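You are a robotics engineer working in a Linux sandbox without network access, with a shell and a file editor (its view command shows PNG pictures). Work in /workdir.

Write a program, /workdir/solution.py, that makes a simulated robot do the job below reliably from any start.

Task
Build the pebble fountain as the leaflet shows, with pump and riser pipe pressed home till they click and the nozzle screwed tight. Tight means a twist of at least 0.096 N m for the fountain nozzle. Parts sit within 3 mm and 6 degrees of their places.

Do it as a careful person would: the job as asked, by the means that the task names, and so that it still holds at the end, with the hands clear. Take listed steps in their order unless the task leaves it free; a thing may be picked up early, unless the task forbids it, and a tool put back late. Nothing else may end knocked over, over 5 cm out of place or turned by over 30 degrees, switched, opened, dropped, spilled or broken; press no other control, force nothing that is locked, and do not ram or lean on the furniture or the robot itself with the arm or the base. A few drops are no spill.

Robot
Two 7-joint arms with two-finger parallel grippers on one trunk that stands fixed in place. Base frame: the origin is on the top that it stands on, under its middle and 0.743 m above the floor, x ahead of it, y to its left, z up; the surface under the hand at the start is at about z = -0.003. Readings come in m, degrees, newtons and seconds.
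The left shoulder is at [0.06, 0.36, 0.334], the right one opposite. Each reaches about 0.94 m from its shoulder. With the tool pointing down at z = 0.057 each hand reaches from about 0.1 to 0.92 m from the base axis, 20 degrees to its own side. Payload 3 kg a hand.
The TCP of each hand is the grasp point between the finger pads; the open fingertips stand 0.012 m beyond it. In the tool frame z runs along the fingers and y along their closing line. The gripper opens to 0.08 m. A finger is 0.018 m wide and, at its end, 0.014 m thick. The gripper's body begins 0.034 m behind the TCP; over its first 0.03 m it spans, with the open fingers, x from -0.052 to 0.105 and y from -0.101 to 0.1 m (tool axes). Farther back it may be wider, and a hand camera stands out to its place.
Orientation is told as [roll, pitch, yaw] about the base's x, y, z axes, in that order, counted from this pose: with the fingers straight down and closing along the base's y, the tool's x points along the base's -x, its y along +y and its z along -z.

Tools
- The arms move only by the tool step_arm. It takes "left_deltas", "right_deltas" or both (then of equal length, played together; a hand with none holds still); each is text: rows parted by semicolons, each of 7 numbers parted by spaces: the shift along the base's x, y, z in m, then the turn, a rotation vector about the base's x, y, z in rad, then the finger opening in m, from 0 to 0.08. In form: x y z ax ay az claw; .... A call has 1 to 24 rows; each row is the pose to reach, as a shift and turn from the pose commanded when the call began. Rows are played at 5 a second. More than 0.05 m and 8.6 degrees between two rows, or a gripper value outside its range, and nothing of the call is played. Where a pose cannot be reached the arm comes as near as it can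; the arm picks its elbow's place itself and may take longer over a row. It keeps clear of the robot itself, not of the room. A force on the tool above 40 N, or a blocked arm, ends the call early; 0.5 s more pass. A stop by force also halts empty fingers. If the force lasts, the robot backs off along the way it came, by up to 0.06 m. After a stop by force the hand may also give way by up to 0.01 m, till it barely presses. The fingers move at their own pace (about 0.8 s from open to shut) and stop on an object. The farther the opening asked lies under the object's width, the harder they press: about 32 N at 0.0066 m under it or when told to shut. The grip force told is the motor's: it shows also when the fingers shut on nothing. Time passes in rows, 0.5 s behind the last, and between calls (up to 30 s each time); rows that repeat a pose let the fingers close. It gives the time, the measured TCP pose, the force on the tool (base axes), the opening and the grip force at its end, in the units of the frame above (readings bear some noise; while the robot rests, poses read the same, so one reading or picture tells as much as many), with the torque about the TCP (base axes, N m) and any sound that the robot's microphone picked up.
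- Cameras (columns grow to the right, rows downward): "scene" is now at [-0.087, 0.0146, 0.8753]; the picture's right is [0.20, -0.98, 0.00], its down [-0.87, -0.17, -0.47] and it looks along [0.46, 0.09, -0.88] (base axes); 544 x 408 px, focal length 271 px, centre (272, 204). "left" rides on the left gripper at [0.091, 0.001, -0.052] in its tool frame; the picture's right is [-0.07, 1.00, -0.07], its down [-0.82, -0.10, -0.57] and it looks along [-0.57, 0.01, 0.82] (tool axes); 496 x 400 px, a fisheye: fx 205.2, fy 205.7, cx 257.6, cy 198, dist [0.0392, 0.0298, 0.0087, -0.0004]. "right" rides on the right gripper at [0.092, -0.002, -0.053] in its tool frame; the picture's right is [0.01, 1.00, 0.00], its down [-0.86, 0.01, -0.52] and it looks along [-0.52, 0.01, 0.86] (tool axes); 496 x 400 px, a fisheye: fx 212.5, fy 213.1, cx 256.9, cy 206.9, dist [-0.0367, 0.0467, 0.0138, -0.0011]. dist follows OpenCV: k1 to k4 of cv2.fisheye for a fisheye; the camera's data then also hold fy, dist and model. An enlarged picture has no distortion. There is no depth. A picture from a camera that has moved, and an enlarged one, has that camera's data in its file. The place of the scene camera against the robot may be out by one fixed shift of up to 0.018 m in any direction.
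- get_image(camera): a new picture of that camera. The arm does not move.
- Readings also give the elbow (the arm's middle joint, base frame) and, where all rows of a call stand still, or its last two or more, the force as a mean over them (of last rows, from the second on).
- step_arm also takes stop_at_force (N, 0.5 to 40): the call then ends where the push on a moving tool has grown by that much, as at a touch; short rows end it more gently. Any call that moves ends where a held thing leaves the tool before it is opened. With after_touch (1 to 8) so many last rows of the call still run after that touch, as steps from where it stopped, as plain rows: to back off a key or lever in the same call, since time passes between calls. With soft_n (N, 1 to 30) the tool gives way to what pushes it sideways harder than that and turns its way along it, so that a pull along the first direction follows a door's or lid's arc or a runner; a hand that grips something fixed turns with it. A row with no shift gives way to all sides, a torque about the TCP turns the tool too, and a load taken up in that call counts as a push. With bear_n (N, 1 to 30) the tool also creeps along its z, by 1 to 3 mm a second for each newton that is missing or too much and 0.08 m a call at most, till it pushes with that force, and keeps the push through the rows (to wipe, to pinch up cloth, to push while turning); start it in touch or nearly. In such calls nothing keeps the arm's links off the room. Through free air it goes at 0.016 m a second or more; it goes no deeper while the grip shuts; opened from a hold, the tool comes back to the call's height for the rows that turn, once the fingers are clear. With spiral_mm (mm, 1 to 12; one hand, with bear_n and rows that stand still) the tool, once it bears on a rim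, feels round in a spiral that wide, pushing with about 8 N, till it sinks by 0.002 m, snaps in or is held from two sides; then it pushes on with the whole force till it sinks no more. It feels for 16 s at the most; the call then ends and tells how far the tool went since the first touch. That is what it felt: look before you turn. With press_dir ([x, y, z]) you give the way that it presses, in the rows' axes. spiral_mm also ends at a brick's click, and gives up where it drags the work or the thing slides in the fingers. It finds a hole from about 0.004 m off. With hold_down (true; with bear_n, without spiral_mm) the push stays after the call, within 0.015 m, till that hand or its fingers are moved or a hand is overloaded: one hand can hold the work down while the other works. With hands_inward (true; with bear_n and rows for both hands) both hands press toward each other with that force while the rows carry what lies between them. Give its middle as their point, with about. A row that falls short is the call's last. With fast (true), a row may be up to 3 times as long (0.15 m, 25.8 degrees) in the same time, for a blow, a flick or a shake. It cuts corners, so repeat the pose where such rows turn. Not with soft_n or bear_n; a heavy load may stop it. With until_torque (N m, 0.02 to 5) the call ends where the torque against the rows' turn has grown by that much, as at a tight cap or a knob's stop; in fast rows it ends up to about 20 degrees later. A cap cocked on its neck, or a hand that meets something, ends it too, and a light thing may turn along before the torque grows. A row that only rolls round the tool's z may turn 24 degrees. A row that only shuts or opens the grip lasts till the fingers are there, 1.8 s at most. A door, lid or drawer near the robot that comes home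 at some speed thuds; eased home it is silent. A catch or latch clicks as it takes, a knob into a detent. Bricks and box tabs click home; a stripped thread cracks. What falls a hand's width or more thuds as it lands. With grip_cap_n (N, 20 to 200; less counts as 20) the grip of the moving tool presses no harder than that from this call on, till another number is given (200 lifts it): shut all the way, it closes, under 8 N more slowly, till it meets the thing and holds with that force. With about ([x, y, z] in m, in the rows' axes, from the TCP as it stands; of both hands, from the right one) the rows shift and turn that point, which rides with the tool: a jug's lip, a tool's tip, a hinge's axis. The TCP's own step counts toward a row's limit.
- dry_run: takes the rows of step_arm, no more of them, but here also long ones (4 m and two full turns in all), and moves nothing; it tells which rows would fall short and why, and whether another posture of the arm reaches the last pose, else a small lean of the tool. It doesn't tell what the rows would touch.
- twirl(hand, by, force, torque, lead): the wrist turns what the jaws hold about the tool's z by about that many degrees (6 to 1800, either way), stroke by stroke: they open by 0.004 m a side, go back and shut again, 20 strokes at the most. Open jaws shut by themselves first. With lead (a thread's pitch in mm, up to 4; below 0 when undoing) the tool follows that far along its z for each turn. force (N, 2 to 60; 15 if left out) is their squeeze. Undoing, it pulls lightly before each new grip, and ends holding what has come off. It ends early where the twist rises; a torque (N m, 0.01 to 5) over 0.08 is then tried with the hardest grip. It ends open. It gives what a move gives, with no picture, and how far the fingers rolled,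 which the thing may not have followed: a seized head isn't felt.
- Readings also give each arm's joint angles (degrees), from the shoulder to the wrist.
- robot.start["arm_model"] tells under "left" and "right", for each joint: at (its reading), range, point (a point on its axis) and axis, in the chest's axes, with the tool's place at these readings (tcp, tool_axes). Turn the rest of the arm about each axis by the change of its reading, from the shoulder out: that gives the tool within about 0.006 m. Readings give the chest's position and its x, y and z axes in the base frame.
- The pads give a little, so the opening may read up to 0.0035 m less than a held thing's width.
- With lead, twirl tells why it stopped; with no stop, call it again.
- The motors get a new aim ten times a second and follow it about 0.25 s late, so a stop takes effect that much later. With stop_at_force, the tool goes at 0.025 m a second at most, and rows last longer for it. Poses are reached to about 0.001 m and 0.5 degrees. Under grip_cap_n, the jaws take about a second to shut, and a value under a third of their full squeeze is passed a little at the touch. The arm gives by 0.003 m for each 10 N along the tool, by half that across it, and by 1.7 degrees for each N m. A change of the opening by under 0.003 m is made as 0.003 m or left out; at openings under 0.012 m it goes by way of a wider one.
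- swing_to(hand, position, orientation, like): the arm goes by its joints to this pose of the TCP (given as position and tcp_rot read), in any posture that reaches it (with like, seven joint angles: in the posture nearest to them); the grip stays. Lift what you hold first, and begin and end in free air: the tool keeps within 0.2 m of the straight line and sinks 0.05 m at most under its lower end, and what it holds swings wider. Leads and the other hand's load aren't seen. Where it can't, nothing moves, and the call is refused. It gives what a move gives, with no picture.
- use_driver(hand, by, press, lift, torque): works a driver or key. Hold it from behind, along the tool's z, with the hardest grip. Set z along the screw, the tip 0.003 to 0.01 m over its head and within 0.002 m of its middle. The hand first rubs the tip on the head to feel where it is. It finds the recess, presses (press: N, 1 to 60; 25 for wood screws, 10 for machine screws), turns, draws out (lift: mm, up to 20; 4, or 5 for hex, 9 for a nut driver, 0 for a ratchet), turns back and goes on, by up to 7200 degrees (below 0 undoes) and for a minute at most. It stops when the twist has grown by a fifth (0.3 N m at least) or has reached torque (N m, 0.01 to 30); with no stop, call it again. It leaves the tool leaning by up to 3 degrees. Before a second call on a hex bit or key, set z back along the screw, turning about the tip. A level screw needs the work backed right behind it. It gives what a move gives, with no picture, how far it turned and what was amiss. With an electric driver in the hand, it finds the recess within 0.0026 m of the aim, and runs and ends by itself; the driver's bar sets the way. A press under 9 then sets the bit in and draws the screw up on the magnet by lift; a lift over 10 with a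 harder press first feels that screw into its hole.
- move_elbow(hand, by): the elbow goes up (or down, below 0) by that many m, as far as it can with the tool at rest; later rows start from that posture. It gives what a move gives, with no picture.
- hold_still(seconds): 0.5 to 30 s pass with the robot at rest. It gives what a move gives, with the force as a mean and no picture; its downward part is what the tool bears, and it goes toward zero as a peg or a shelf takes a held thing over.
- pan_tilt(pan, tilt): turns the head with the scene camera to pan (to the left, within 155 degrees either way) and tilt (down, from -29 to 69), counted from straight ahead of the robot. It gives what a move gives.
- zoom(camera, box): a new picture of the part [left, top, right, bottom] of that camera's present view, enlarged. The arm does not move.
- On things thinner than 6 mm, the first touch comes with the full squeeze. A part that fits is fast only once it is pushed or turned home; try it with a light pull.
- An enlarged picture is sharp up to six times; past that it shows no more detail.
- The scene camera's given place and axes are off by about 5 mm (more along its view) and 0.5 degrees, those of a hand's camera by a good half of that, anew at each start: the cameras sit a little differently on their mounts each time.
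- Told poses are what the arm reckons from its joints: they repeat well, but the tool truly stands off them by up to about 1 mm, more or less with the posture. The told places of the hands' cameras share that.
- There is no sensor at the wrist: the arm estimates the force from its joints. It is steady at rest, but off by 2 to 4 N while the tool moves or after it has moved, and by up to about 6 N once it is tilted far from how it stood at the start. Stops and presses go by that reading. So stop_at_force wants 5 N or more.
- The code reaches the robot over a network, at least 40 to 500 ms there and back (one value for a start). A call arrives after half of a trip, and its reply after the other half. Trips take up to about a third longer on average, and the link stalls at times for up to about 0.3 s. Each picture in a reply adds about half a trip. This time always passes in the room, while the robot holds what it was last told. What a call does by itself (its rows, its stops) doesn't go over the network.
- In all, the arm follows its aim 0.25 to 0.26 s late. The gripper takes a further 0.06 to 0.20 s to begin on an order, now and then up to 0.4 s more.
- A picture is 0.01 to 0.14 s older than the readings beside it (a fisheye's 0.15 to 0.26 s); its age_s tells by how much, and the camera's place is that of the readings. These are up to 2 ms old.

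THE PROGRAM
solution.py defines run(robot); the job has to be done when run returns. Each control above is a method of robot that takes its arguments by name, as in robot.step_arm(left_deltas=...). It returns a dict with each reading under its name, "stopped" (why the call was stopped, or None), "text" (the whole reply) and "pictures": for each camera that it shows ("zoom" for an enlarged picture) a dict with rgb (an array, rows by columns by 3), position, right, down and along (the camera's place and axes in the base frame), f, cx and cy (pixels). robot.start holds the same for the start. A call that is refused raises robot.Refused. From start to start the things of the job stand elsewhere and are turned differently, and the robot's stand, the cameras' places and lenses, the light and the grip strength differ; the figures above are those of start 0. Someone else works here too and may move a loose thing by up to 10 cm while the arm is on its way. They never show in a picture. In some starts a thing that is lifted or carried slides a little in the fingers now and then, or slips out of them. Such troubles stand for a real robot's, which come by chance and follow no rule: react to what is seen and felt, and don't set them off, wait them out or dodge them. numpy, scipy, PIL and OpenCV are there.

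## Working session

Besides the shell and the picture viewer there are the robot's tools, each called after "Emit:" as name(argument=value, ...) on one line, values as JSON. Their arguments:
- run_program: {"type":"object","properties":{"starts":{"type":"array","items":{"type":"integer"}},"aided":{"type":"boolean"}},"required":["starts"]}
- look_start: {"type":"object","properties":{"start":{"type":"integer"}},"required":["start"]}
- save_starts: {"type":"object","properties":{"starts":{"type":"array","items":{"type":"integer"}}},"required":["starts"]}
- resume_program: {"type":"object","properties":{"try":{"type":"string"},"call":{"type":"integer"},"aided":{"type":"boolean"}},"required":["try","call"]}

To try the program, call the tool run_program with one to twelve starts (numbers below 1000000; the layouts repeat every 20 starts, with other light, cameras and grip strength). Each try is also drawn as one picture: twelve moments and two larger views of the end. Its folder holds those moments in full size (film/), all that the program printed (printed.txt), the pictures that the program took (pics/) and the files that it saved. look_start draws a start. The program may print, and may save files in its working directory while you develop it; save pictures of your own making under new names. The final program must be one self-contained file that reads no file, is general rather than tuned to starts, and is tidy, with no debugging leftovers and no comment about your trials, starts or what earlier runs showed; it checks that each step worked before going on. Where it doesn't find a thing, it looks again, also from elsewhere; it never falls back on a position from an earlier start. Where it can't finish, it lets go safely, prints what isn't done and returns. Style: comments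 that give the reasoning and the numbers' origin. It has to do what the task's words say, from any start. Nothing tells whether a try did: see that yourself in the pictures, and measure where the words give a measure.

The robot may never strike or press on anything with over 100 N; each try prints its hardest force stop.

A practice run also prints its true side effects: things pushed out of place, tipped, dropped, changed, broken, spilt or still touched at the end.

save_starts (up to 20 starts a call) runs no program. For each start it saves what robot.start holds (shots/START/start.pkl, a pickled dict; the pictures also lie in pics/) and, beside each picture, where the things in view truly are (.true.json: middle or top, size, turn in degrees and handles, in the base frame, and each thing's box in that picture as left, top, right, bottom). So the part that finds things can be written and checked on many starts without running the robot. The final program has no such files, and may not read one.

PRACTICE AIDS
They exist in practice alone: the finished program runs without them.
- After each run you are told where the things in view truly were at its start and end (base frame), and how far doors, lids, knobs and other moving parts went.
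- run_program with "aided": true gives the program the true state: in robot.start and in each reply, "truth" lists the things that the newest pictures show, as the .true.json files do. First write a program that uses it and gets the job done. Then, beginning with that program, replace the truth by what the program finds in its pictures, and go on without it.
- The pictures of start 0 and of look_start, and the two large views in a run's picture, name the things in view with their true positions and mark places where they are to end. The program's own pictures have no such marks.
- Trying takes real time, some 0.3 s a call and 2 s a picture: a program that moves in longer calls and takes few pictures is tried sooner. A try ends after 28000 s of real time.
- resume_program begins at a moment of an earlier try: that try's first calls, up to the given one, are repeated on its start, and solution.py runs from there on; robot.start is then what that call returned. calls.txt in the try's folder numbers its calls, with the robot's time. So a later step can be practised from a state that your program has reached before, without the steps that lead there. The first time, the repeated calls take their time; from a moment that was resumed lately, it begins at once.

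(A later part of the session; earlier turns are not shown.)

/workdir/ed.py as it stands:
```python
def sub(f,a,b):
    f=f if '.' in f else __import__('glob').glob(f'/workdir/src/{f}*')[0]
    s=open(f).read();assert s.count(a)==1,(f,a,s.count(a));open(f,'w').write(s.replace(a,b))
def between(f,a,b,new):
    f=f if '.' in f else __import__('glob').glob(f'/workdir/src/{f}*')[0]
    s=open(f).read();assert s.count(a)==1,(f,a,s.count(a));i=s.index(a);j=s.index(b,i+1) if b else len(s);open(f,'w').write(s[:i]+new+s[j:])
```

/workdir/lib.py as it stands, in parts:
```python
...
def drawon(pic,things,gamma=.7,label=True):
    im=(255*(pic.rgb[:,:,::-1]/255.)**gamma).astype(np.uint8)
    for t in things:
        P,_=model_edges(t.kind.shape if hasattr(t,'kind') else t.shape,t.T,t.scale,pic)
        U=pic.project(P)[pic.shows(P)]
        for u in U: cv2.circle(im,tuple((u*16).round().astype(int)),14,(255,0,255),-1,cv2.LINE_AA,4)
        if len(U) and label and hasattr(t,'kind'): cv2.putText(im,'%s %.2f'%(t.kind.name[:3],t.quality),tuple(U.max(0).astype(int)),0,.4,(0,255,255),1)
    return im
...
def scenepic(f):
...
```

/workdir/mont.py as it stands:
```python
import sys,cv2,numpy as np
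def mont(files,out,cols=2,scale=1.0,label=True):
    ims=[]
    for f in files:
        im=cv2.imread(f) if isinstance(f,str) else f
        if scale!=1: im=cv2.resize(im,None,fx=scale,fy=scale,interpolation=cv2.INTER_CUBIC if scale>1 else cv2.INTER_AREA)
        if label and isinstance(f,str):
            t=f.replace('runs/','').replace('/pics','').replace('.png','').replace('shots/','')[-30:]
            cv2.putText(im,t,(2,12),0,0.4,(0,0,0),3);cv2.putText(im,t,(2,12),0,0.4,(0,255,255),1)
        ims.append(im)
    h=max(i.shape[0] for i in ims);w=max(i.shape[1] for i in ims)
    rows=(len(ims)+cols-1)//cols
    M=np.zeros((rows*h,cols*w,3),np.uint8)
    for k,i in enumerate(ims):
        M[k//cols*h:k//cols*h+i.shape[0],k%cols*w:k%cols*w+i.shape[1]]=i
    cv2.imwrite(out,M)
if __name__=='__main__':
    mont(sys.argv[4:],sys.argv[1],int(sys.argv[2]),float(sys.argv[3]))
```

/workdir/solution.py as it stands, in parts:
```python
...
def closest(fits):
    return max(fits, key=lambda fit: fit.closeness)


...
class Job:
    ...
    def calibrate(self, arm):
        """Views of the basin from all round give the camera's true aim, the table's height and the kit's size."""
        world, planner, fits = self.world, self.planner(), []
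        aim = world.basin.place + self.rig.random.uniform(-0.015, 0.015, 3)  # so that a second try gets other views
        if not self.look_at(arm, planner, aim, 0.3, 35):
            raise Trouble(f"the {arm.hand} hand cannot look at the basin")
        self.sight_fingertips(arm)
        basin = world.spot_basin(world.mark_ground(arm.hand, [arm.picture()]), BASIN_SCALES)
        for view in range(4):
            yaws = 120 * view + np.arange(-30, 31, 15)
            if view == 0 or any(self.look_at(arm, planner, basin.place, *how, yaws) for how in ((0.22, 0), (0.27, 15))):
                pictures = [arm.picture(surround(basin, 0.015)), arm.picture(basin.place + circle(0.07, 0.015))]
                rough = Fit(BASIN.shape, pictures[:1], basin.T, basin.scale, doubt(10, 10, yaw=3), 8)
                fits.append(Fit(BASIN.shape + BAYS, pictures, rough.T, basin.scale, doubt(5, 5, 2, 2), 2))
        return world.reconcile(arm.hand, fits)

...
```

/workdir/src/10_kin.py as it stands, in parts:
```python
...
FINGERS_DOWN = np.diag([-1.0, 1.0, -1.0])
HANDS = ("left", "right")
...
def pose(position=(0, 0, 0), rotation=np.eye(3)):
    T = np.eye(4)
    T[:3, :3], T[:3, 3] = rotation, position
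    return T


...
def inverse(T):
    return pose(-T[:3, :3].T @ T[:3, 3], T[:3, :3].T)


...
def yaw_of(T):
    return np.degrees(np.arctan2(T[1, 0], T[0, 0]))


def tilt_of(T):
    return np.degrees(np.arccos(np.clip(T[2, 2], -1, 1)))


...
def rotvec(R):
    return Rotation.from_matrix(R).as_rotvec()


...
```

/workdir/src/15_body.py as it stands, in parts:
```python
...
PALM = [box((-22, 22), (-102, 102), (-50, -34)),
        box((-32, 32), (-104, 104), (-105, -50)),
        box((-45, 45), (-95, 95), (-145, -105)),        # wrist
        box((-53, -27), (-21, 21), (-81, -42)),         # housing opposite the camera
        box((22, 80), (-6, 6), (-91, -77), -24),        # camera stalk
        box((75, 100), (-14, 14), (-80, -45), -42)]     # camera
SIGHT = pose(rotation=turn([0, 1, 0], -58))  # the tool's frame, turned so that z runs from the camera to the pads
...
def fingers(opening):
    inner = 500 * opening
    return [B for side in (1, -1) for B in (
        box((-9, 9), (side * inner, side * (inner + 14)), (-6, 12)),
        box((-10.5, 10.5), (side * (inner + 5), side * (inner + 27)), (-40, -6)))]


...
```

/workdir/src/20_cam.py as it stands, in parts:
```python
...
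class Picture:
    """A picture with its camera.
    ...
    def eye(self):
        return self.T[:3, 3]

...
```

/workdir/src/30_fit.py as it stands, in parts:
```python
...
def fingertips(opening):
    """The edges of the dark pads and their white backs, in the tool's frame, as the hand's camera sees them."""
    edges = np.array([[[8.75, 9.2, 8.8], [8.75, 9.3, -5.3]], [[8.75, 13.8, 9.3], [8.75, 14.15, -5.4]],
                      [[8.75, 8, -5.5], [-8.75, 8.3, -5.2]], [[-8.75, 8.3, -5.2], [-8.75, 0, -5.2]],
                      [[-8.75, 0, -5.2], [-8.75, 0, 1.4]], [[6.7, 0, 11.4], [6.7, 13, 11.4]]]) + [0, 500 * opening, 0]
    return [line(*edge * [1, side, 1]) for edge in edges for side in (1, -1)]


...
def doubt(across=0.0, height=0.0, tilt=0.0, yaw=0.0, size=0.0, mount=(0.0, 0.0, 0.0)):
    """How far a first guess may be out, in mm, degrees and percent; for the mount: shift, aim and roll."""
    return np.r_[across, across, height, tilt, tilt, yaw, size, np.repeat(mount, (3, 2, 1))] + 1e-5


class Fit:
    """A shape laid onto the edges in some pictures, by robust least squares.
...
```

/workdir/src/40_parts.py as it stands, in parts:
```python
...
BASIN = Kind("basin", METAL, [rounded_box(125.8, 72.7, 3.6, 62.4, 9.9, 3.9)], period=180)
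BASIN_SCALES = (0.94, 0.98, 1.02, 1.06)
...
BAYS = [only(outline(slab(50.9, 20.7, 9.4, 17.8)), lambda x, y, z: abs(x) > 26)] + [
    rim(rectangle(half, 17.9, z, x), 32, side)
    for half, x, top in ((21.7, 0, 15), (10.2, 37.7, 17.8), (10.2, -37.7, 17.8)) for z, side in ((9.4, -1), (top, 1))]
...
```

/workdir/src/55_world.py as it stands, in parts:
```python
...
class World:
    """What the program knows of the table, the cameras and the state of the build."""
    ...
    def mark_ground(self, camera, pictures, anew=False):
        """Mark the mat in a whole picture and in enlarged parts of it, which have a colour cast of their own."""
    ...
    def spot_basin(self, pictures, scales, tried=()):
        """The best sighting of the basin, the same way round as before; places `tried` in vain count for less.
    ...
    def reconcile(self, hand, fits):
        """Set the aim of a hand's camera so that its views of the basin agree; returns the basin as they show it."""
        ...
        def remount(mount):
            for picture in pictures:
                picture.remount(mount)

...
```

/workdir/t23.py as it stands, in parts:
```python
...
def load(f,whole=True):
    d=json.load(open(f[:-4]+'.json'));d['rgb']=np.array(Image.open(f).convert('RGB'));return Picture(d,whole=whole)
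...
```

```bash
cd /workdir && sed -n 335,425p solution.py; sed -n 508,617p solution.py; sed -n 2143,2185p solution.py; sed -n 2770,2847p solution.py
```

```text
class Picture:
    """A picture with its camera.

    `mount` corrects the camera's told pose, in the frame of the `carrier` (a hand, or the camera itself).
    The boxes in `screens`, at first those of the `robot`, hide what is behind them.
    """

    def __init__(self, data, carrier=None, mount=np.eye(4), robot=(), whole=True):
        self.rgb = np.ascontiguousarray(data["rgb"], np.uint8)
        self.size = np.array(self.rgb.shape[1::-1])
        told = pose(data["position"], np.array([data["right"], data["down"], data["along"]]).T)
        self.carrier = told if carrier is None else carrier
        self.bracket = inverse(self.carrier) @ told
        self.remount(mount)
        self.focal = np.array([data["f"], data.get("fy", data["f"])])
        self.centre = np.array([data["cx"], data["cy"]]) - 0.5  # told from the picture's corner
        self.dist = data.get("dist")
        self.robot, self.screens, self.whole = robot, list(robot), whole
        self.tints = self.bare = None

    def remount(self, mount):
        self.mount, self.T = mount, self.carrier @ mount @ self.bracket

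    @property
    def eye(self):
        return self.T[:3, 3]

    def project(self, points):
        """Pixels of base-frame points; those behind the camera land far outside."""
        c = (np.asarray(points, float) - self.eye) @ self.T[:3, :3]
        if self.dist is None:
            return self.centre + self.focal * c[..., :2] / np.maximum(c[..., 2:], 1e-4)
        r = np.hypot(c[..., 0], c[..., 1]) + 1e-12
        a = np.minimum(np.arctan2(r, c[..., 2]), 1.6)
        a = a * np.polyval(np.r_[self.dist[::-1], 1], a * a)
        return self.centre + self.focal * c[..., :2] * (a / r)[..., None]

    def holds(self, pixels, margin=4):
        inside = np.all((pixels >= margin) & (pixels <= self.size - 1 - margin), -1)
        if self.dist is not None:  # a fisheye's picture ends at a circle nearly as wide as its frame
            inside &= np.linalg.norm(pixels - self.centre, axis=-1) < 0.47 * self.size[0]
        return inside

    def shows(self, points, screens=None):
        """Which points lie in the picture with no screen between them and the lens."""
        seen = self.holds(self.project(points))
        if len(points) and self.screens:
            boxes, middle = np.array(screens or self.screens), points.mean(0)
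            aside = np.cross(boxes[:, :3, 3] - self.eye, unit(middle - self.eye))
            room = np.linalg.norm(aside, axis=1) - np.linalg.norm(boxes[:, :3, :3], axis=(1, 2))
            housing = 0.02 / np.linalg.norm(points - self.eye, axis=1)
            for into in np.linalg.inv(boxes[room < np.linalg.norm(points - middle, axis=1).max()]):
                rays = into[:3, :3] @ (points - self.eye).T + 1e-12
                closest, half = -apply(into, self.eye)[:, None] / rays, 1 / abs(rays)
                enter, leave = (closest - half).max(0), (closest + half).min(0)
                seen &= (enter < housing) | (enter > np.minimum(leave, 1))
        return seen

    def frame(self, points):
        """The box for an enlarged picture of some points."""
        pixels = self.project(points)
        low = np.clip(pixels.min(0), 0, self.size - 40)
        return np.r_[low, np.clip(pixels.max(0), low + 40, self.size)].astype(int).tolist()

    def sample(self, pixels, image):
        if not pixels.size:
            return np.zeros(pixels.shape[:2] + image.shape[2:])
        return cv2.remap(image, np.clip(pixels, -9, 9999).astype(np.float32), None, cv2.INTER_LINEAR,
                         borderMode=cv2.BORDER_REPLICATE)

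    def marked(self, points, mask):
        """A mask's values at the pixels of some points; nought outside the picture."""
        pixels = self.project(points)
        u = np.clip(np.rint(pixels), 0, self.size - 1).astype(int)
        return mask[u[..., 1], u[..., 0]] * self.holds(pixels, 0)

    def silhouette(self, clouds, grow=0):
        """The mask of some convex clouds, grown by so many pixels."""
        mask = np.zeros(self.rgb.shape[:2], np.uint8)
        for cloud in clouds:
            if self.dist is not None and len(cloud) < 10:  # a fisheye bends long straight edges
                cloud = np.linspace(cloud[:, None], cloud[None], 7).reshape(-1, 3)
            pixels = self.project(cloud)
            if self.holds(pixels, 0).any():
                cv2.fillConvexPoly(mask, cv2.convexHull(np.rint(pixels.clip(-9999, 9999)).astype(np.int32)), 1)
        return cv2.dilate(mask, disc(grow)) > 0

    def smooth(self, blur=1.0):
        return cv2.GaussianBlur(self.rgb.astype(np.float32), (0, 0), blur)


    return lambda eye: (points, np.tile(unit(b - a), (len(points), 1)))


def fingertips(opening):
    """The edges of the dark pads and their white backs, in the tool's frame, as the hand's camera sees them."""
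    edges = np.array([[[8.75, 9.2, 8.8], [8.75, 9.3, -5.3]], [[8.75, 13.8, 9.3], [8.75, 14.15, -5.4]],
                      [[8.75, 8, -5.5], [-8.75, 8.3, -5.2]], [[-8.75, 8.3, -5.2], [-8.75, 0, -5.2]],
                      [[-8.75, 0, -5.2], [-8.75, 0, 1.4]], [[6.7, 0, 11.4], [6.7, 13, 11.4]]]) + [0, 500 * opening, 0]
    return [line(*edge * [1, side, 1]) for edge in edges for side in (1, -1)]


def model_edges(shape, T, scale, picture):
    """Points and directions, in the base frame, of a shape (a list of edges in mm) at pose T."""
    size = scale / 1000
    found = [edges(apply(inverse(T), picture.eye) / size) for edges in shape]
    points, directions = (np.concatenate(x) for x in zip(*found))
    return apply(T, points * size), directions @ T[:3, :3].T


def edge_pixels(picture, points, directions):
    pixels = picture.project(points)
    tangents = unit(picture.project(points + 1e-4 * directions) - pixels)
    return pixels, tangents[..., ::-1] * [1, -1]


def pixels_per_mm(picture, point):
    view = unit(point - picture.eye)
    across = np.cross(view, picture.T[:3, :2].T)
    steps = picture.project(point + 0.001 * unit(across)) - picture.project(point)
    return np.linalg.norm(steps, axis=1).mean()


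def seek_edges(picture, image, pixels, normals, reach):
    """Along each normal, the offset (px) and contrast of the best edge within about `reach` px."""
    steps = np.arange(-int(2 * reach) - 2, int(2 * reach) + 3.0)
    line = pixels[:, None] + steps[:, None] * normals[:, None]
    tangents = (normals[:, ::-1] * [1, -1])[:, None]
    profile = sum(picture.sample(line + k * tangents, image) for k in (-2, 0, 2)) / 3
    slope = np.linalg.norm((profile[:, 2:] - profile[:, :-2]) @ OPPONENT.T, axis=2)
    before, here, after = slope[:, :-2], slope[:, 1:-1], slope[:, 2:]
    steps = steps[2:-2]
    worth = here * (here >= before) * (here >= after) / (profile[:, 2:-2].mean(2) + DARK_LEVEL)
    pick = np.arange(len(pixels)), np.argmax(np.sqrt(worth) * np.exp(-0.5 * (steps / reach) ** 2), 1)
    bend = np.maximum(2 * here[pick] - before[pick] - after[pick], 1e-6)
    return steps[pick[1]] + np.clip((after[pick] - before[pick]) / (2 * bend), -1, 1), worth[pick]


def nudged(T, by):
    """T shifted by by[:3] (mm) and turned about its own origin by by[3:6] (degrees)."""
    return pose(T[:3, 3] + by[:3] / 1000, from_rotvec(np.radians(by[3:6])) @ T[:3, :3])


def doubt(across=0.0, height=0.0, tilt=0.0, yaw=0.0, size=0.0, mount=(0.0, 0.0, 0.0)):
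    """How far a first guess may be out, in mm, degrees and percent; for the mount: shift, aim and roll."""
    return np.r_[across, across, height, tilt, tilt, yaw, size, np.repeat(mount, (3, 2, 1))] + 1e-5


class Fit:
    """A shape laid onto the edges in some pictures, by robust least squares.

    `reach` (mm) is how far from the first guess edges are sought; it narrows round by round.
    `support` is the share of the shape's visible edges that the pictures then bear out.
    """

    def __init__(self, shape, pictures, T, scale, sigma, reach=3.0):
        self.shape, self.pictures = shape, pictures
        images = [picture.smooth() for picture in pictures]
        mounts = [picture.mount for picture in pictures]
        x = np.zeros(len(sigma))
        reaches = np.r_[reach, np.geomspace(reach, 0.3, 2 + int(2.5 * np.log(reach / 0.3))), 0.3]
        for k, reach in enumerate(np.r_[reaches, 0.3]):
            self.T, self.scale = nudged(T, x), scale * (1 + x[6] / 100)
            for picture, mount in zip(pictures, mounts):
                picture.remount(nudged(mount, x[7:]))
            parts = [self.equations(*pair, reach) for pair in zip(pictures, images)]
            J, miss, contrast = (np.concatenate(column) for column in zip(*parts))
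            if k == len(reaches):
                break
            step = np.zeros(len(x))
            for spread in (4.0, 2.0, 1.0, 1.0):
                weight = (contrast / (contrast + 0.05)) ** 2 / (spread + (miss - J @ step) ** 2)
                normal = J.T @ (weight[:, None] * J) + np.diag(sigma ** -2.0)
                step = np.linalg.solve(normal, J.T @ (weight * miss) - x / sigma**2)
            x += step
        self.moved, self.count = x, len(miss)
        self.seen = len(miss) / sum(len(model_edges(shape, self.T, 1, picture)[0]) for picture in pictures)
        self.support = np.sum((contrast > 0.03) & (abs(miss) < 2.5)) / max(len(miss), 20)
        self.closeness = np.sum((contrast > 0.03) / (1 + miss**2)) / max(len(miss), 20)

    def equations(self, picture, image, reach):
        """For each edge point: how the unknowns move it, how far off it lies, and its contrast."""
        points, directions = model_edges(self.shape, self.T, self.scale, picture)
        pixels, normals = edge_pixels(picture, points, directions)
        seen = picture.shows(points)
        if not seen.any():
            return np.zeros((0, 13)), np.zeros(0), np.zeros(0)
        points, pixels, normals = points[seen], pixels[seen], normals[seen]
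        reach = max(1.5, reach * pixels_per_mm(picture, points.mean(0)))
        miss, contrast = seek_edges(picture, image, pixels, normals, reach)
        moved = picture.project(points[:, None] + 1e-4 * np.eye(3)) - pixels[:, None]
        slope = 10 * np.sum(moved * normals[:, None], 2)  # px for each mm of shift
        arm, ray = (1000 * (points - T[:3, 3]) for T in (self.T, picture.carrier))
        axes = picture.carrier[:3, :3]
        J = np.c_[slope, np.radians(np.cross(arm, slope)), np.sum(arm * slope, 1) / 100,
                  -slope @ axes, -np.radians(np.cross(ray, slope)) @ axes]
        return J / (0.3 * reach), miss / (0.3 * reach), contrast


# ---------------------------------------------------------------- the kit

class Rig:
    """The robot, with its latest readings."""

    def __init__(self, robot, world):
        self.robot, self.world, self.readings = robot, world, robot.start
        self.random = np.random.default_rng(0)
        self.clicks = 0
        self.arms = [Arm(self, hand) for hand in HANDS]
        for arm, other in (self.arms, self.arms[::-1]):
            T, upper, fore = arm_balls(other.kinematics, PARKED)
            arm.neighbour = np.r_[other.stand, upper[0], fore[0], hand_balls(T, NO_LOAD)[0]]

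    def do(self, control, **arguments):
        """Call a control; returns why it stopped early, if it did."""
        try:
            self.readings = getattr(self.robot, control)(**arguments)
        except self.robot.Refused as refusal:
            raise Refusal(f"{control} was refused: {refusal}") from None
        self.clicks += any(word in str(self.readings.get("heard")) for word in ("snap", "click"))
        return self.readings["stopped"]

    def picture(self, camera, box=None, carrier=None, screens=()):
        if box is None:
            data = self.robot.get_image(camera=camera)["pictures"][camera]
        else:
            data = self.robot.zoom(camera=camera, box=box)["pictures"]["zoom"]
        body = cubes(POST_BALLS[:-1]) + [B for arm in self.arms for B in arm.boxes()]
        picture = Picture(data, carrier, self.world.mounts[camera], body, box is None)
        picture.screens += [B for thing in screens for B in thing.boxes()]
        return picture


# ---------------------------------------------------------------- the job

TRIES = 8  # for each step
# A picture that shows nothing of what is sought can make the numerics fail; that, too, calls for a new look.
SETBACKS = (Trouble, ValueError, LookupError, ArithmeticError, cv2.error)
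TIGHT = (0.125, 0.125, 0.125, 0.125, 0.11, 0.1)  # N m, call by call; 0.096 is asked, and the pads slip at about 0.19
# Where to try next (mm in the tool's level axes) when a part meets the rim of its seat. The camera
# looks along x, so that is where it judges worst.
PECKS = ((0, 0), (0, 0), (1.2, 0), (-1.2, 0), (0, 1.2), (0, -1.2), (2.4, 0), (-2.4, 0))


            if abs(askew) < 3:
                return
            arm, _ = self.touch(seat, askew, end)
            self.drag_round(arm, seat.place, [-askew - np.sign(askew)])  # the arm gives by about a degree's worth
            arm.rise(0.04)
        raise Trouble(f"the {seat.kind.name} does not point the right way")

    def settle(self, deck):
        """The deck mostly lands on the basin's rim, 10 mm too high. Turned to and fro, it drops in."""
        ends_down = 0
        for end in (1, -1) * 4:
            askew = 0 if ends_down else self.measure_turn(deck)
            arm, high = self.touch(deck, askew, end)
            ends_down = ends_down + 1 if high < 0.004 else 0
            if not ends_down:
                self.drag_round(arm, deck.place, [angle - askew for angle in (3, -3, 0)])
            arm.rise(0.04)
            if ends_down == 2:
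                return
        raise Trouble("the deck does not sink into the basin")

    def finish(self, seat):
        if seat.kind is NOZZLE:
            self.tighten(seat)
        elif seat.kind is DECK:
            self.settle(seat)
        elif seat.kind in PEBBLES:
            self.true_up(seat)

    # ---- all of it

    def free_hands(self):
        for arm in self.arms:
            if arm.held:
                self.world.lost[arm.held.kind], arm.held.fallen = arm.tool[:3, 3], True
                self.lay_down(arm)

    def mend_stack(self):
        """A falling part may have struck the top pebble and turned it."""
        pebbles = [thing for thing in self.world.built() if thing.kind in PEBBLES]
        jolted, self.world.jolted = self.world.jolted, False
        if pebbles and jolted:
            self.true_up(pebbles[-1])

    def build(self):
        """Go through the steps. After any trouble, look over the whole table again."""
        world, surveyed, tries = self.world, False, 0
        while world.checked < len(STEPS) and tries < TRIES:
            try:
                if not surveyed:
                    self.free_hands()
                    self.survey()
                    self.mend_stack()
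                    surveyed = True
                seat = world.seated(STEPS[world.checked])
                if world.done == world.checked:
                    self.fill(seat)
                self.finish(seat)
                world.checked, world.hemmed_in, tries = world.done, [], 0
            except SETBACKS as trouble:
                print(trouble)
                surveyed, tries = False, tries + 1

    def stand_clear(self):
        """Empty the hands and park them. A part for which no room is found is eased down on what lies beneath."""
        for attempt, arm in product(range(3), self.arms):
            try:
                if arm.held and attempt:
                    height = arm.part(arm.tool).place[2] - self.world.table
                    arm.glide(shifted(arm.tool, -height * UP), 0.003, stop_at_force=TOUCH)
                    self.let_go(arm)
                self.free_hands()
                arm.park(self.planner())
            except SETBACKS as trouble:
                print(trouble)


def run(robot):
```

Emit:
save_starts(starts=[241])

```text
shots/241: start.pkl, pics/000_scene.true.json, pics/000_right.true.json, pics/000_left.true.json
```

```bash
cd /workdir && sed -n 1970,2030p solution.py; grep -l "views of the basin do not agree" runs/0[5-8]*/printed.txt | xargs grep -c "views of the basin"; grep -l "two hands do not" runs/0[5-8]*/printed.txt | xargs grep -c "two hands"
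```

```text
class Arm:
    """One arm. Its moves count from the measured pose, so each makes up for what the last one fell short."""

    def __init__(self, rig, hand):
        self.rig, self.hand = rig, hand
        self.kinematics = Kinematics(rig.readings, hand)
        self.stand = stand_balls(self.kinematics.shoulder)
        self.neighbour = None           # spheres round the other arm, which is parked
        self.opening = WIDEST
        self.lens = Picture(rig.readings["pictures"][hand], self.tool @ SIGHT)
        self.held = None                # the part in the fingers, in the tool's frame
        self.failures = []              # poses at which something went wrong
        self.trail = []                 # the postures from which its latest swings began

    def reading(self, name):
        return self.rig.readings[f"{self.hand}_{name}"]

    @property
    def tool(self):
        turned = Rotation.from_euler("xyz", self.reading("tcp_rot"), degrees=True).as_matrix()
        return pose(self.reading("position"), turned @ FINGERS_DOWN)

    @property
    def q(self):
        return np.array(self.reading("joint angles"))

    @property
    def width(self):
        return self.reading("gripper_width")

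    @property
    def load(self):
        return load_balls(self.held, np.eye(4)) if self.held else NO_LOAD

    def part(self, tool):
        return self.held.at(tool @ self.held.T)

    def boxes(self):
        _, upper, fore = arm_balls(self.kinematics, self.q)
        return cubes(np.r_[upper[0], fore[0], self.stand]) + self.hand_boxes(self.tool)

    def hand_boxes(self, tool):
        return [tool @ B for B in PALM + fingers(self.width)]

    def view_from(self, tool):
        """What the hand's camera would have in view from a pose."""
        view = copy(self.lens)
        view.carrier, view.screens = tool @ SIGHT, self.hand_boxes(tool)
        view.remount(self.rig.world.mounts[self.hand])
        return view

    def picture(self, around=None, screens=()):
        """A new picture, enlarged to the points `around` if there are any."""
        box = None if around is None else self.view_from(self.tool).frame(around)
        return self.rig.picture(self.hand, box, self.tool @ SIGHT, screens)

    def do(self, control, **arguments):
        stopped = self.rig.do(control, **arguments)
        if self.held and (self.width < EMPTY or "left the tool" in str(stopped)):
            kind, self.held = self.held.kind, None
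            self.rig.world.lose(kind, self.tool[:3, 3])
runs/056_start147/printed.txt:1
runs/056_start154/printed.txt:1
runs/058_start165/printed.txt:1
runs/063_start180/printed.txt:1
runs/067_start204/printed.txt:8
runs/068_start204/printed.txt:1
runs/081_start237/printed.txt:6
runs/082_start241/printed.txt:2
0
```

```bash
cd /workdir && cat > tmp/cal.py <<'EOF'
exec(open('lib.py').read())
def startof(run):
    g=glob.glob(f'runs/{run}/s*.pkl')
    if g: return pickle.load(open(g[0],'rb'))['start']
    return pickle.load(open('shots/%s/start.pkl'%run.split('start')[1],'rb'))
def calib_groups(run,limit=200):
    F=sorted((int(os.path.basename(f).split('_')[0]),os.path.basename(f)[:-4].split('_')[1],f) for f in glob.glob(f'runs/{run}/pics/*.png'))[3:]
    F=[f for f in F if f[0]<limit];G=[]
    for i,f in enumerate(F):
        if f[1] in HANDS and all(x[1]=='zoom' for x in F[i-2:i]+F[i+1:i+7]) and len(F)>i+7:
            k=i+1
            while k<len(F) and F[k][1]=='zoom' and k<i+9: k+=1
            G.append((f[1],[x[2] for x in F[i-2:k]]))
    return G
def mk(f,br,mount):
    d=json.load(open(f[:-3]+'json'));d['rgb']=cv2.imread(f)[:,:,::-1];car=Picture(d).T@inverse(br)
    return Picture(d,car,mount,[car@inverse(SIGHT)@B for B in PALM+fingers(.08)],'zoom' not in f)
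def bracket(st,h):
    tool=pose(st[h+'_position'],Rotation.from_euler('xyz',st[h+'_tcp_rot'],degrees=True).as_matrix()@FINGERS_DOWN)
    return Picture(st['pictures'][h],tool@SIGHT).bracket
def tips(pictures):
    tool=pictures[0].carrier@inverse(SIGHT)
    found, steps = [], np.linspace(-0.009, 0.009, 7)
    for shift in sorted(product(steps, steps, steps[1::2]), key=np.linalg.norm):
        for picture in pictures:
            picture.screens = []
            picture.remount(pose(shift))
        fit = Fit(fingertips(.08), pictures, tool, 1, doubt(mount=(3, 0, 0.4)), 2)
        found.append((fit.closeness, pictures[0].mount))
        if fit.closeness > 0.68: break
    return max(found,key=first)
if __name__=='__main__':
  run=sys.argv[1];st=startof(run);ims=[]
  sc=sorted(glob.glob(f'runs/{run}/pics/00[1-9]_scene.png'))[0]
  for h,fs in calib_groups(run):
    W=World();W.basin=W.spot_basin([scenepic(sc)],BASIN_SCALES)
    br=bracket(st,h);c,m=tips([mk(f,br,np.eye(4)) for f in fs[:2]]);W.mounts[h]=m
    print(h,fs[2],'tips',round(c,2),1000*m[:3,3],np.degrees(rotvec(m[:3,:3])))
    basin=W.spot_basin(W.mark_ground(h,[mk(fs[2],br,m)]),BASIN_SCALES);fits=[]
    print(' head',1000*W.basin.place,yaw_of(W.basin.T),'hand',1000*basin.place,yaw_of(basin.T),basin.scale,basin.quality)
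    for k in range(3,len(fs)-1,2):
        P=[mk(f,br,m) for f in fs[k:k+2]]
        rough = Fit(BASIN.shape, P[:1], basin.T, basin.scale, doubt(10, 10, yaw=3), 8)
        f=Fit(BASIN.shape + BAYS, P, rough.T, basin.scale, doubt(5, 5, 2, 2), 2);fits.append(f)
        print('  ',1000*rough.T[:3,3],1000*f.T[:3,3],'%.1f tilt %.1f sup %.2f close %.2f'%(yaw_of(f.T),tilt_of(f.T),f.support,f.closeness))
        ims.append(cv2.resize(drawon(P[0],[f]),(400,320)))
    try: b=W.reconcile(h,fits);print('  ok',1000*b.place,b.scale,np.degrees(rotvec(W.mounts[h][:3,:3])))
    except Trouble as e: print('  ',e)
  while len(ims)%4: ims.append(0*ims[0])
  cv2.imwrite('tmp/a.png',np.vstack([np.hstack(ims[i:i+4]) for i in range(0,len(ims),4)]))
EOF
./py tmp/cal.py 082_start241
```

```text
left runs/082_start241/pics/014_left.png tips 0.73 [-0.52 -1.35 -0.18] [-0.   -0.    0.04]
 head [372.86 154.77  -0.  ] -97.65138432881542 hand [374.18 143.31   0.  ] -98.1674950991619 1.021772202103744 0.6494048298714107
   [374.34 143.2   -0.2 ] [374.14 143.42  -0.13] -98.2 tilt 0.3 sup 1.00 close 0.81
   [366.59 140.91  -6.51] [367.21 141.73  -4.68] -97.8 tilt 1.4 sup 0.39 close 0.26
   [374.92 143.4   -0.71] [374.85 143.37  -0.87] -98.2 tilt 0.1 sup 0.92 close 0.72
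   [374.01 143.02  -0.79] [373.89 143.18  -1.02] -98.3 tilt 0.3 sup 0.91 close 0.61
   the views of the basin do not agree
left runs/082_start241/pics/051_left.png tips 0.75 [-0.56 -1.38 -0.22] [-0.   -0.    0.03]
 head [372.86 154.77  -0.  ] -97.65138432881542 hand [374.35 143.56   0.  ] -98.19972143977242 1.0210847979157354 0.681928208654391
   [374.45 143.36  -0.46] [374.52 143.49  -0.23] -98.2 tilt 0.2 sup 1.00 close 0.79
   [366.95 141.05  -6.15] [367.32 141.93  -4.51] -97.9 tilt 1.0 sup 0.36 close 0.25
   [374.98 143.75  -0.24] [374.91 143.66  -0.29] -98.2 tilt 0.2 sup 0.93 close 0.72
   [374.1  142.85  -0.77] [374.03 142.91  -0.81] -98.3 tilt 0.3 sup 0.91 close 0.62
   the views of the basin do not agree
left runs/082_start241/pics/089_left.png tips 0.75 [-0.44 -1.42 -0.12] [-0.   -0.    0.01]
 head [372.86 154.77  -0.  ] -97.65138432881542 hand [374.17 143.33  -0.  ] -98.13277935797345 1.0222119774583274 0.6865355453731062
   [374.35 143.2   -0.17] [374.35 143.4   -0.02] -98.2 tilt 0.1 sup 1.00 close 0.80
   [375.14 142.77  -0.77] [375.23 142.76  -0.96] -98.2 tilt 0.2 sup 0.85 close 0.63
   [374.79 143.53  -0.99] [374.86 143.49  -1.03] -98.1 tilt 0.2 sup 0.94 close 0.70
   [369.94 141.55   1.61] [374.23 142.9   -1.23] -98.3 tilt 0.4 sup 0.90 close 0.61
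  ok [374.67 143.15  -2.39] 1.0295789234759292 [-0.06  0.11  0.01]
right runs/082_start241/pics/125_right.png tips 0.77 [ 0.01 -2.97  2.98] [-0.   -0.    0.26]
 head [372.86 154.77  -0.  ] -97.65138432881542 hand [373.36 142.89  -0.  ] -97.99823588954519 1.016636658446562 0.5658797596800452
   [373.07 142.95   0.04] [373.25 142.92   0.06] -98.1 tilt 0.1 sup 1.00 close 0.81
   [373.34 142.6   -0.32] [374.12 142.8    0.05] -98.1 tilt 0.3 sup 0.95 close 0.70
   [373.95 143.1    0.21] [374.11 142.97   0.28] -98.0 tilt 0.4 sup 0.96 close 0.75
   [374.41 142.97  -0.36] [374.27 143.25  -0.35] -98.0 tilt 0.2 sup 0.95 close 0.77
  ok [374.19 143.06  -1.08] 1.021575339629955 [0.16 0.22 0.26]
```

View /workdir/tmp/a.png

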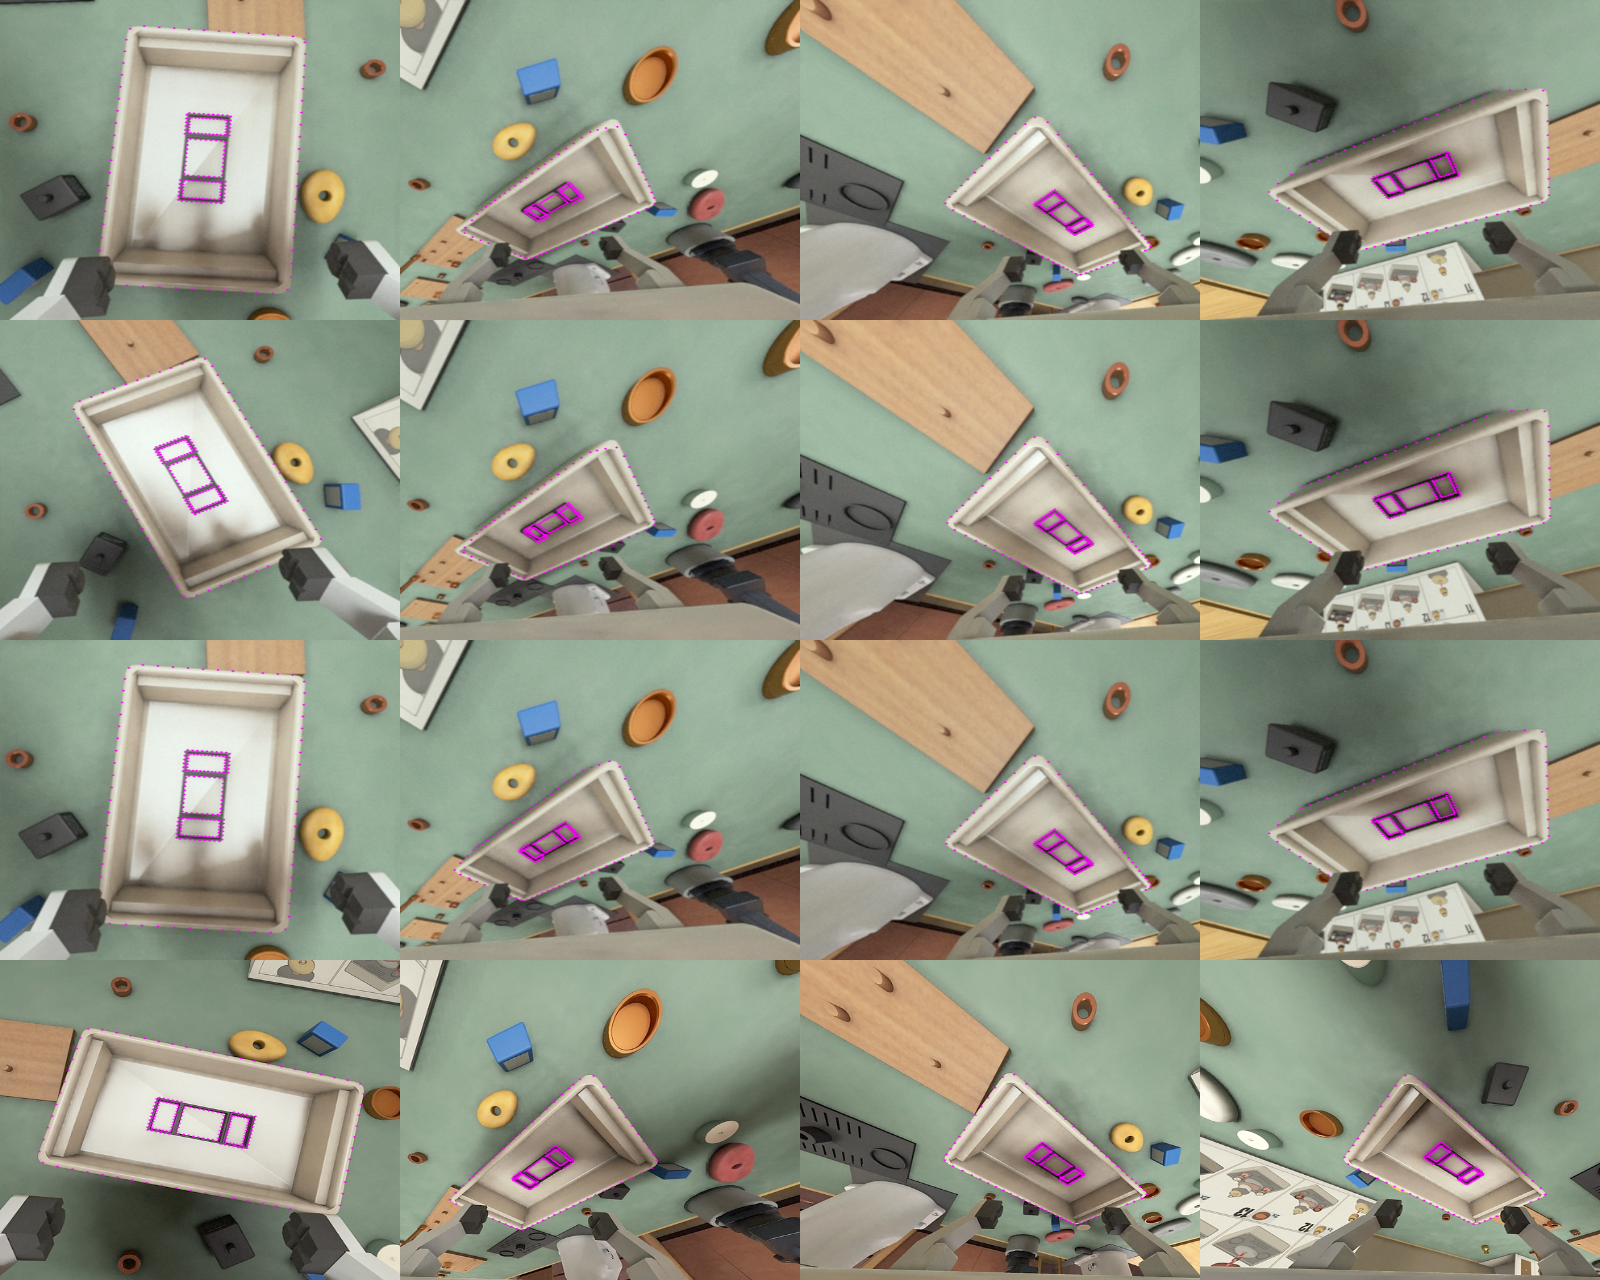

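```bash
cd /workdir && sed -n 950,961p solution.py; cat > tmp/cal2.py <<'EOF'
__name__='x'
exec(open('tmp/cal.py').read())
for run in sys.argv[1:]:
  try: st=startof(run)
  except Exception as e: continue
  sc=sorted(glob.glob(f'runs/{run}/pics/00[1-9]_scene.png'))[0];B=World().spot_basin([scenepic(sc)],BASIN_SCALES)
  for h,fs in calib_groups(run,140):
    W=World();W.basin=B
    br=bracket(st,h);c,m=tips([mk(f,br,np.eye(4)) for f in fs[:2]]) if len(fs)<12 else (0,0)
    if c<.55: continue
    W.mounts[h]=m
    try: basin=W.spot_basin(W.mark_ground(h,[mk(fs[2],br,m)]),BASIN_SCALES)
    except Trouble as e: print(run,h,e);continue
    A,Bb=[],[]
    for k in range(3,len(fs)-1,2):
        P=[mk(f,br,m) for f in fs[k:k+2]]
        F=[Fit(BASIN.shape + BAYS, P, Fit(BASIN.shape, P[:1], basin.T, basin.scale, doubt(10, 10, yaw=3), r).T, basin.scale, doubt(5, 5, 2, 2), 2) for r in (8,5,3)]
        A.append(F[0]);Bb.append(closest(F))
    out=[]
    for fits in (A,Bb):
        W.mounts[h]=m
        try: b=W.reconcile(h,fits);out.append('%s %.3f'%((1000*b.place).round(1),b.scale))
        except Trouble as e: out.append('BAD')
        out[-1]+=' '+str(np.round([f.closeness for f in fits],2))
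    print(run,h,' | '.join(out),flush=True)
EOF
ls -d runs/07[3-9]_* runs/080_* | tr '\n' ' '
(timeout 560 ./py tmp/cal2.py 082_start241 056_start147 056_start154 058_start165 063_start180 > tmp/o1.txt 2>&1 &
timeout 560 ./py tmp/cal2.py 067_start204 068_start204 $(ls -d runs/06[4-6]_* | sed 's/runs.//' | head -12) > tmp/o2.txt 2>&1; wait); cat tmp/o1.txt tmp/o2.txt
```

```text
def closest(fits):
    return max(fits, key=lambda fit: fit.closeness)


def best_fit(kind, pictures, guesses, *more, rough=False):
    """The two ends of a pebble, or of the board, differ only a little, so both are tried."""
    shape, ways = kind.rough if rough else kind.shape, (0, 180) if kind.period == 360 else (0,)
    return closest(Fit(shape, pictures, T @ upright([0, 0, 0], way), *more) for T in guesses for way in ways)


runs/073_start228 runs/073_start229 runs/073_start230 runs/073_start231 runs/073_start232 runs/074_start230 runs/075_start230 runs/076_start207 runs/076_start208 runs/076_start210 runs/076_start213 runs/077_start207 runs/077_start208 runs/077_start210 runs/078_start207 runs/078_start210 runs/078_start213 runs/079_start207 runs/079_start208 runs/079_start213 runs/080_start204 runs/080_start209 runs/080_start211 runs/080_start213 082_start241 left BAD [0.81 0.26 0.72 0.61] | [374.6 143.1  -2.1] 1.029 [0.81 0.63 0.72 0.61]
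082_start241 left BAD [0.79 0.25 0.72 0.62] | [374.7 143.2  -1.9] 1.028 [0.79 0.63 0.72 0.62]
082_start241 left [374.7 143.1  -2.4] 1.030 [0.8  0.63 0.7  0.61] | [374.7 143.1  -2.4] 1.030 [0.8  0.63 0.7  0.61]
056_start147 left BAD [0.85 0.73 0.69 0.18] | BAD [0.85 0.73 0.69 0.18]
056_start147 left [403.   39.1  -3.9] 1.021 [0.85 0.71 0.73 0.67] | [403.   39.1  -3.9] 1.021 [0.85 0.71 0.73 0.67]
056_start147 right [403.2  39.   -4.6] 1.026 [0.84 0.81 0.73 0.76] | [403.2  39.   -4.6] 1.026 [0.84 0.81 0.73 0.76]
056_start154 left [361.1 104.6  -4.4] 0.990 [0.8  0.63 0.68 0.66] | [361.1 104.6  -4.4] 0.990 [0.8  0.64 0.68 0.66]
056_start154 right BAD [0.89 0.1  0.09 0.1 ] | BAD [0.89 0.1  0.09 0.1 ]
056_start154 left [416.6  85.9  -4.1] 0.988 [0.81 0.78 0.79 0.66] | [416.6  85.9  -4.1] 0.988 [0.81 0.78 0.79 0.66]
056_start154 right [415.9  86.   -4.1] 0.988 [0.88 0.81 0.8 ] | [415.9  86.   -4.1] 0.988 [0.88 0.81 0.8 ]
058_start165 left BAD [0.85 0.83 0.76 0.1 ] | BAD [0.85 0.83 0.76 0.1 ]
058_start165 left [334.9 140.4  -9.4] 0.966 [0.88 0.65 0.81 0.71] | [334.9 140.4  -9.4] 0.966 [0.88 0.65 0.81 0.71]
058_start165 right [335.  140.3  -9.6] 0.967 [0.83 0.65 0.74 0.69] | [335.  140.3  -9.6] 0.966 [0.83 0.65 0.74 0.69]
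063_start180 left BAD [0.88 0.25 0.34 0.23] | BAD [0.88 0.27 0.34 0.26]
063_start180 left [403.3  85.7  -3.1] 0.998 [0.87 0.8  0.75 0.79] | [403.3  85.7  -3.1] 0.998 [0.87 0.8  0.75 0.79]
063_start180 right [403.2  85.8  -2.9] 0.997 [0.85 0.8  0.69 0.68] | [403.2  85.8  -2.9] 0.997 [0.85 0.8  0.69 0.68]
064_start182 left [367.2 -10.   -7.2] 1.012 [0.81 0.67 0.7  0.68] | [367.2 -10.   -7.2] 1.012 [0.81 0.67 0.7  0.68]
064_start182 right [366.9 -10.3  -8.4] 1.018 [0.8  0.62 0.66 0.59] | [366.9 -10.3  -8.4] 1.018 [0.8  0.62 0.67 0.59]
064_start183 left [ 393.  -199.5   -2.7] 0.997 [0.83 0.62 0.69 0.64] | [ 393.  -199.5   -2.7] 0.997 [0.83 0.62 0.69 0.64]
064_start183 right [ 393.3 -199.7   -3.4] 1.000 [0.88 0.75 0.74 0.75] | [ 393.3 -199.7   -3.4] 1.000 [0.88 0.75 0.74 0.75]
064_start184 left [227.3 113.3  -7.7] 1.003 [0.81 0.61 0.74 0.71] | [227.3 113.3  -7.7] 1.003 [0.81 0.61 0.74 0.71]
064_start184 right [227.3 112.9  -6.7] 1.000 [0.87 0.79 0.8  0.75] | [227.3 112.9  -6.7] 1.000 [0.87 0.79 0.8  0.75]
064_start185 left [383.3  86.   -8. ] 0.960 [0.84 0.75 0.84 0.74] | [383.3  86.   -8. ] 0.960 [0.84 0.75 0.84 0.74]
064_start185 right [384.9  84.2  -8.3] 0.965 [0.83 0.8  0.78 0.68] | [384.9  84.2  -8.3] 0.965 [0.83 0.8  0.78 0.68]
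064_start186 left [373.4 133.7  -8.9] 0.962 [0.79 0.73 0.73 0.77] | [373.4 133.7  -8.9] 0.962 [0.79 0.73 0.73 0.77]
064_start186 right [374.2 133.4  -9.8] 0.967 [0.84 0.61 0.69 0.65] | [374.2 133.4  -9.8] 0.967 [0.84 0.61 0.69 0.65]
```

```bash
cd /workdir && cat > tmp/e.py <<'EOF'
exec(open('ed.py').read())
sub('80','''                rough = Fit(BASIN.shape, pictures[:1], basin.T, basin.scale, doubt(10, 10, yaw=3), 8)
                fits.append(Fit(BASIN.shape + BAYS, pictures, rough.T, basin.scale, doubt(5, 5, 2, 2), 2))
''','''                guesses = [Fit(BASIN.shape, pictures[:1], basin.T, basin.scale, doubt(10, 10, yaw=3), reach).T
                           for reach in (8, 5, 3)]  # a wide search may end on the inner edge of the rim
                shape, sigma = BASIN.shape + BAYS, doubt(5, 5, 2, 2)
                fits.append(closest(Fit(shape, pictures, T, basin.scale, sigma, 2) for T in guesses))
''')
EOF
./py tmp/e.py; grep -n "did not close" -B62 -A12 solution.py | sed -n 1,130p; cat runs/081_start236/printed.txt; ls runs/081_start236; grep -v "step_arm$\|zoom$\|swing_to$\|get_image$" runs/081_start236/calls.txt | head -40
```

```text
2394-    def make_room(self, seat, parts):
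2395-        """No move serves. First look again, from more sides; then put a part that lies in the way aside."""
2396-        world = self.world
2397-        places, world.hemmed_in = world.hemmed_in, []
2398-        for place in places:
2399-            for other in sorted(world.loose, key=lambda thing: np.linalg.norm(thing.place - place))[1:4]:
2400-                its_seat = world.seated(next(step for step in STEPS[world.done:] if step[0] is other.kind))
2401-                if self.plan(its_seat, [other]):
2402-                    self.lay_down(self.fetch(its_seat, [other]))
2403-                    return
2404-        world.mistaken, world.hemmed_in = [], [part.place for part in parts[:1]]
2405-        world.lost.setdefault(seat.kind, world.basin.place)
2406-        for part in parts:
2407-            part.fallen = True
2408-        raise Trouble(f"no {seat.kind.name} " + ("can be reached" if parts else "is to be seen"))
2409-
2410-    def hidden(self, arm, part):
2411-        """Whether the fountain hides most of a fallen part from a hand's camera."""
2412-        shown = arm.view_from(arm.tool).shows(skin(part.boxes(), 0.004), self.world.fountain())
2413-        return part.fallen and shown.mean() < 0.25
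2414-
2415-    def examine(self, arm, part):
2416-        """Settle from close by that the part is what it seemed, and just how it lies."""
2417-        world, fits = self.world, {}
2418-        if part.quality == CLOSE_UP and self.hidden(arm, part):  # it was seen from above; the fingers will check it
2419-            return
2420-        picture = self.close_view(arm, part, 0.015)
2421-        if part.kind is PIPE and part.tumbled:  # one view can only tell that it is still there
2422-            if outline_contrast(part, *copper_view(picture, part, 3)) < 0.2:
2423-                raise Trouble("the pipe is no longer where it was")
2424-            return
2425-        for kind in [part.kind] + LOOK_ALIKES.get(part.kind, []) * (not part.tumbled):
2426-            turned = bool(kind.period) or part.tumbled
2427-            guess = match_near(kind.shape, part, picture, 12, 8 * turned)
2428-            fits[best_fit(kind, [picture], [guess], part.scale, doubt(3, 0.5, yaw=3 * turned), 2)] = kind
2429-        fit = closest(fits)
2430-        if fit.support < 0.4 - 0.1 * part.tumbled or fits[fit] is not part.kind:
2431-            world.mistaken.append(part)
2432-            if part.fallen:  # should it be found there again, the next look is from another side
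2433-                arm.failures.append(arm.tool)
2434-            raise Trouble(f"the {part.kind.name} is not where it seemed to be")
2435-        part.T, part.quality = pose([*fit.T[:2, 3], part.place[2]], fit.T[:3, :3]), CLOSE_UP
2436-        world.learn_tints(part, [picture])
2437-
2438-    def take(self, arm, part, grip):
2439-        """Come down on a part, shut the fingers, see how it lies between them, and lift it."""
2440-        kind = part.kind
2441-        arm.opening = opening_for(part, grip)
2442-        arm.move(shifted(grip, arm.above(grip) * UP))
2443-        arm.move(shifted(grip, (part.top - tips_height(grip) + 0.012) * UP))
2444-        # A fallen part may lie propped up, so that the fingers land early. That will do if they are beside it.
2445-        early = not arm.glide(grip, 0.003, stop_at_force=TOUCH) and arm.above(grip) > 0.003
2446-        if early:
2447-            if not part.fallen or tips_height(arm.tool) > part.top - 0.005:
2448-                arm.failures.append(grip)
2449-                raise Trouble(f"the fingers met something beside the {kind.name}")
2450-            arm.rise(0.003)
2451-        arm.jaws(0, LEAST_SQUEEZE if kind in SOFT else FULL_SQUEEZE)
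2452-        narrowest = np.ptp(kind.solids[kind in (PIPE, DECK)], axis=0)[:2 + part.tumbled].min() * part.scale / 1000
2453-        if not 0.9 * narrowest - 0.003 < arm.width < width_across(part, grip) + 0.002:
2454-            arm.jaws(opening_for(part, grip))
2455-            self.world.mistaken.append(part)
2456:            raise Trouble(f"the fingers did not close on the {kind.name}")
2457-        picture = arm.picture(surround(part, 0.006))
2458-        if part.fallen:
2459-            picture.screens += self.world.fountain()
2460-        if part.tumbled or self.hidden(arm, part):
2461-            guesses = [squared(part, arm.tool).T] + [part.T] * (kind is not PIPE)
2462-            sigma = doubt(1.5, 0.8, yaw=1) if kind is PIPE else doubt(2, 1, 3, 3)
2463-        else:
2464-            guesses = [part.T, match_near(kind.shape, part, picture, 3)]
2465-            guesses += [shifted(part.T, arm.above(grip) * UP)] * bool(early)
2466-            sigma = doubt(2, 0.8 + early, (kind is PIPE) + 2 * early, 2 * bool(kind.period), size=0.4)
2467-        fit = closest(Fit(kind.shape, [picture], T, part.scale, sigma, 2) for T in guesses)
2468-        arm.held = Thing(kind, inverse(arm.tool) @ fit.T, fit.scale, fallen=part.fallen)
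The fountain is built.
calls.txt
film
film.png
pics
printed.txt
solution.py
5 8.2 s pan_tilt
57 75.9 s pan_tilt
700 1161.1 s twirl
701 1220.2 s twirl
```

```bash
cd /workdir && for r in 082_start240 082_start241; do echo $r; grep -v "step_arm$\|zoom$\|swing_to$\|get_image$" runs/$r/calls.txt | tr '\n' ';'; ls runs/$r/pics | grep scene.png | sort -n | tr '\n' ' '; echo; done
```

```text
082_start240
5 9.1 s pan_tilt;61 90.5 s pan_tilt;138 232.5 s pan_tilt;696 1167.8 s twirl;697 1218.4 s twirl;698 1244.5 s twirl;798 1394.0 s pan_tilt;000_scene.png 007_scene.png 075_scene.png 164_scene.png 855_scene.png 
082_start241
5 10.1 s pan_tilt;36 55.6 s pan_tilt;66 99.7 s pan_tilt;121 180.8 s pan_tilt;423 733.9 s pan_tilt;813 1460.0 s twirl;814 1513.0 s twirl;815 1539.9 s twirl;000_scene.png 007_scene.png 045_scene.png 082_scene.png 147_scene.png 473_scene.png 
```

```bash
cd /workdir && cat > tmp/x.py <<'EOF'
import glob,os,cv2,numpy as np
rows=[]
for run,n in (('082_start240',164),('082_start241',473)):
    F=sorted((int(os.path.basename(f).split('_')[0]),f) for f in glob.glob(f'runs/{run}/pics/*.png'))
    prev=[f for k,f in F if k<n and 'scene' in f][-1]
    sel=[prev]+[f for k,f in F if k<n][-2:]+[f for k,f in F if k==n]
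    print(sel)
    rows.append(np.hstack([cv2.resize(cv2.imread(f),(480,380)) for f in sel]))
cv2.imwrite('tmp/a.png',np.vstack(rows))
EOF
./py tmp/x.py
```

```text
['runs/082_start240/pics/075_scene.png', 'runs/082_start240/pics/151_right.png', 'runs/082_start240/pics/152_zoom.png', 'runs/082_start240/pics/164_scene.png']
['runs/082_start241/pics/147_scene.png', 'runs/082_start241/pics/458_left.png', 'runs/082_start241/pics/459_zoom.png', 'runs/082_start241/pics/473_scene.png']
```

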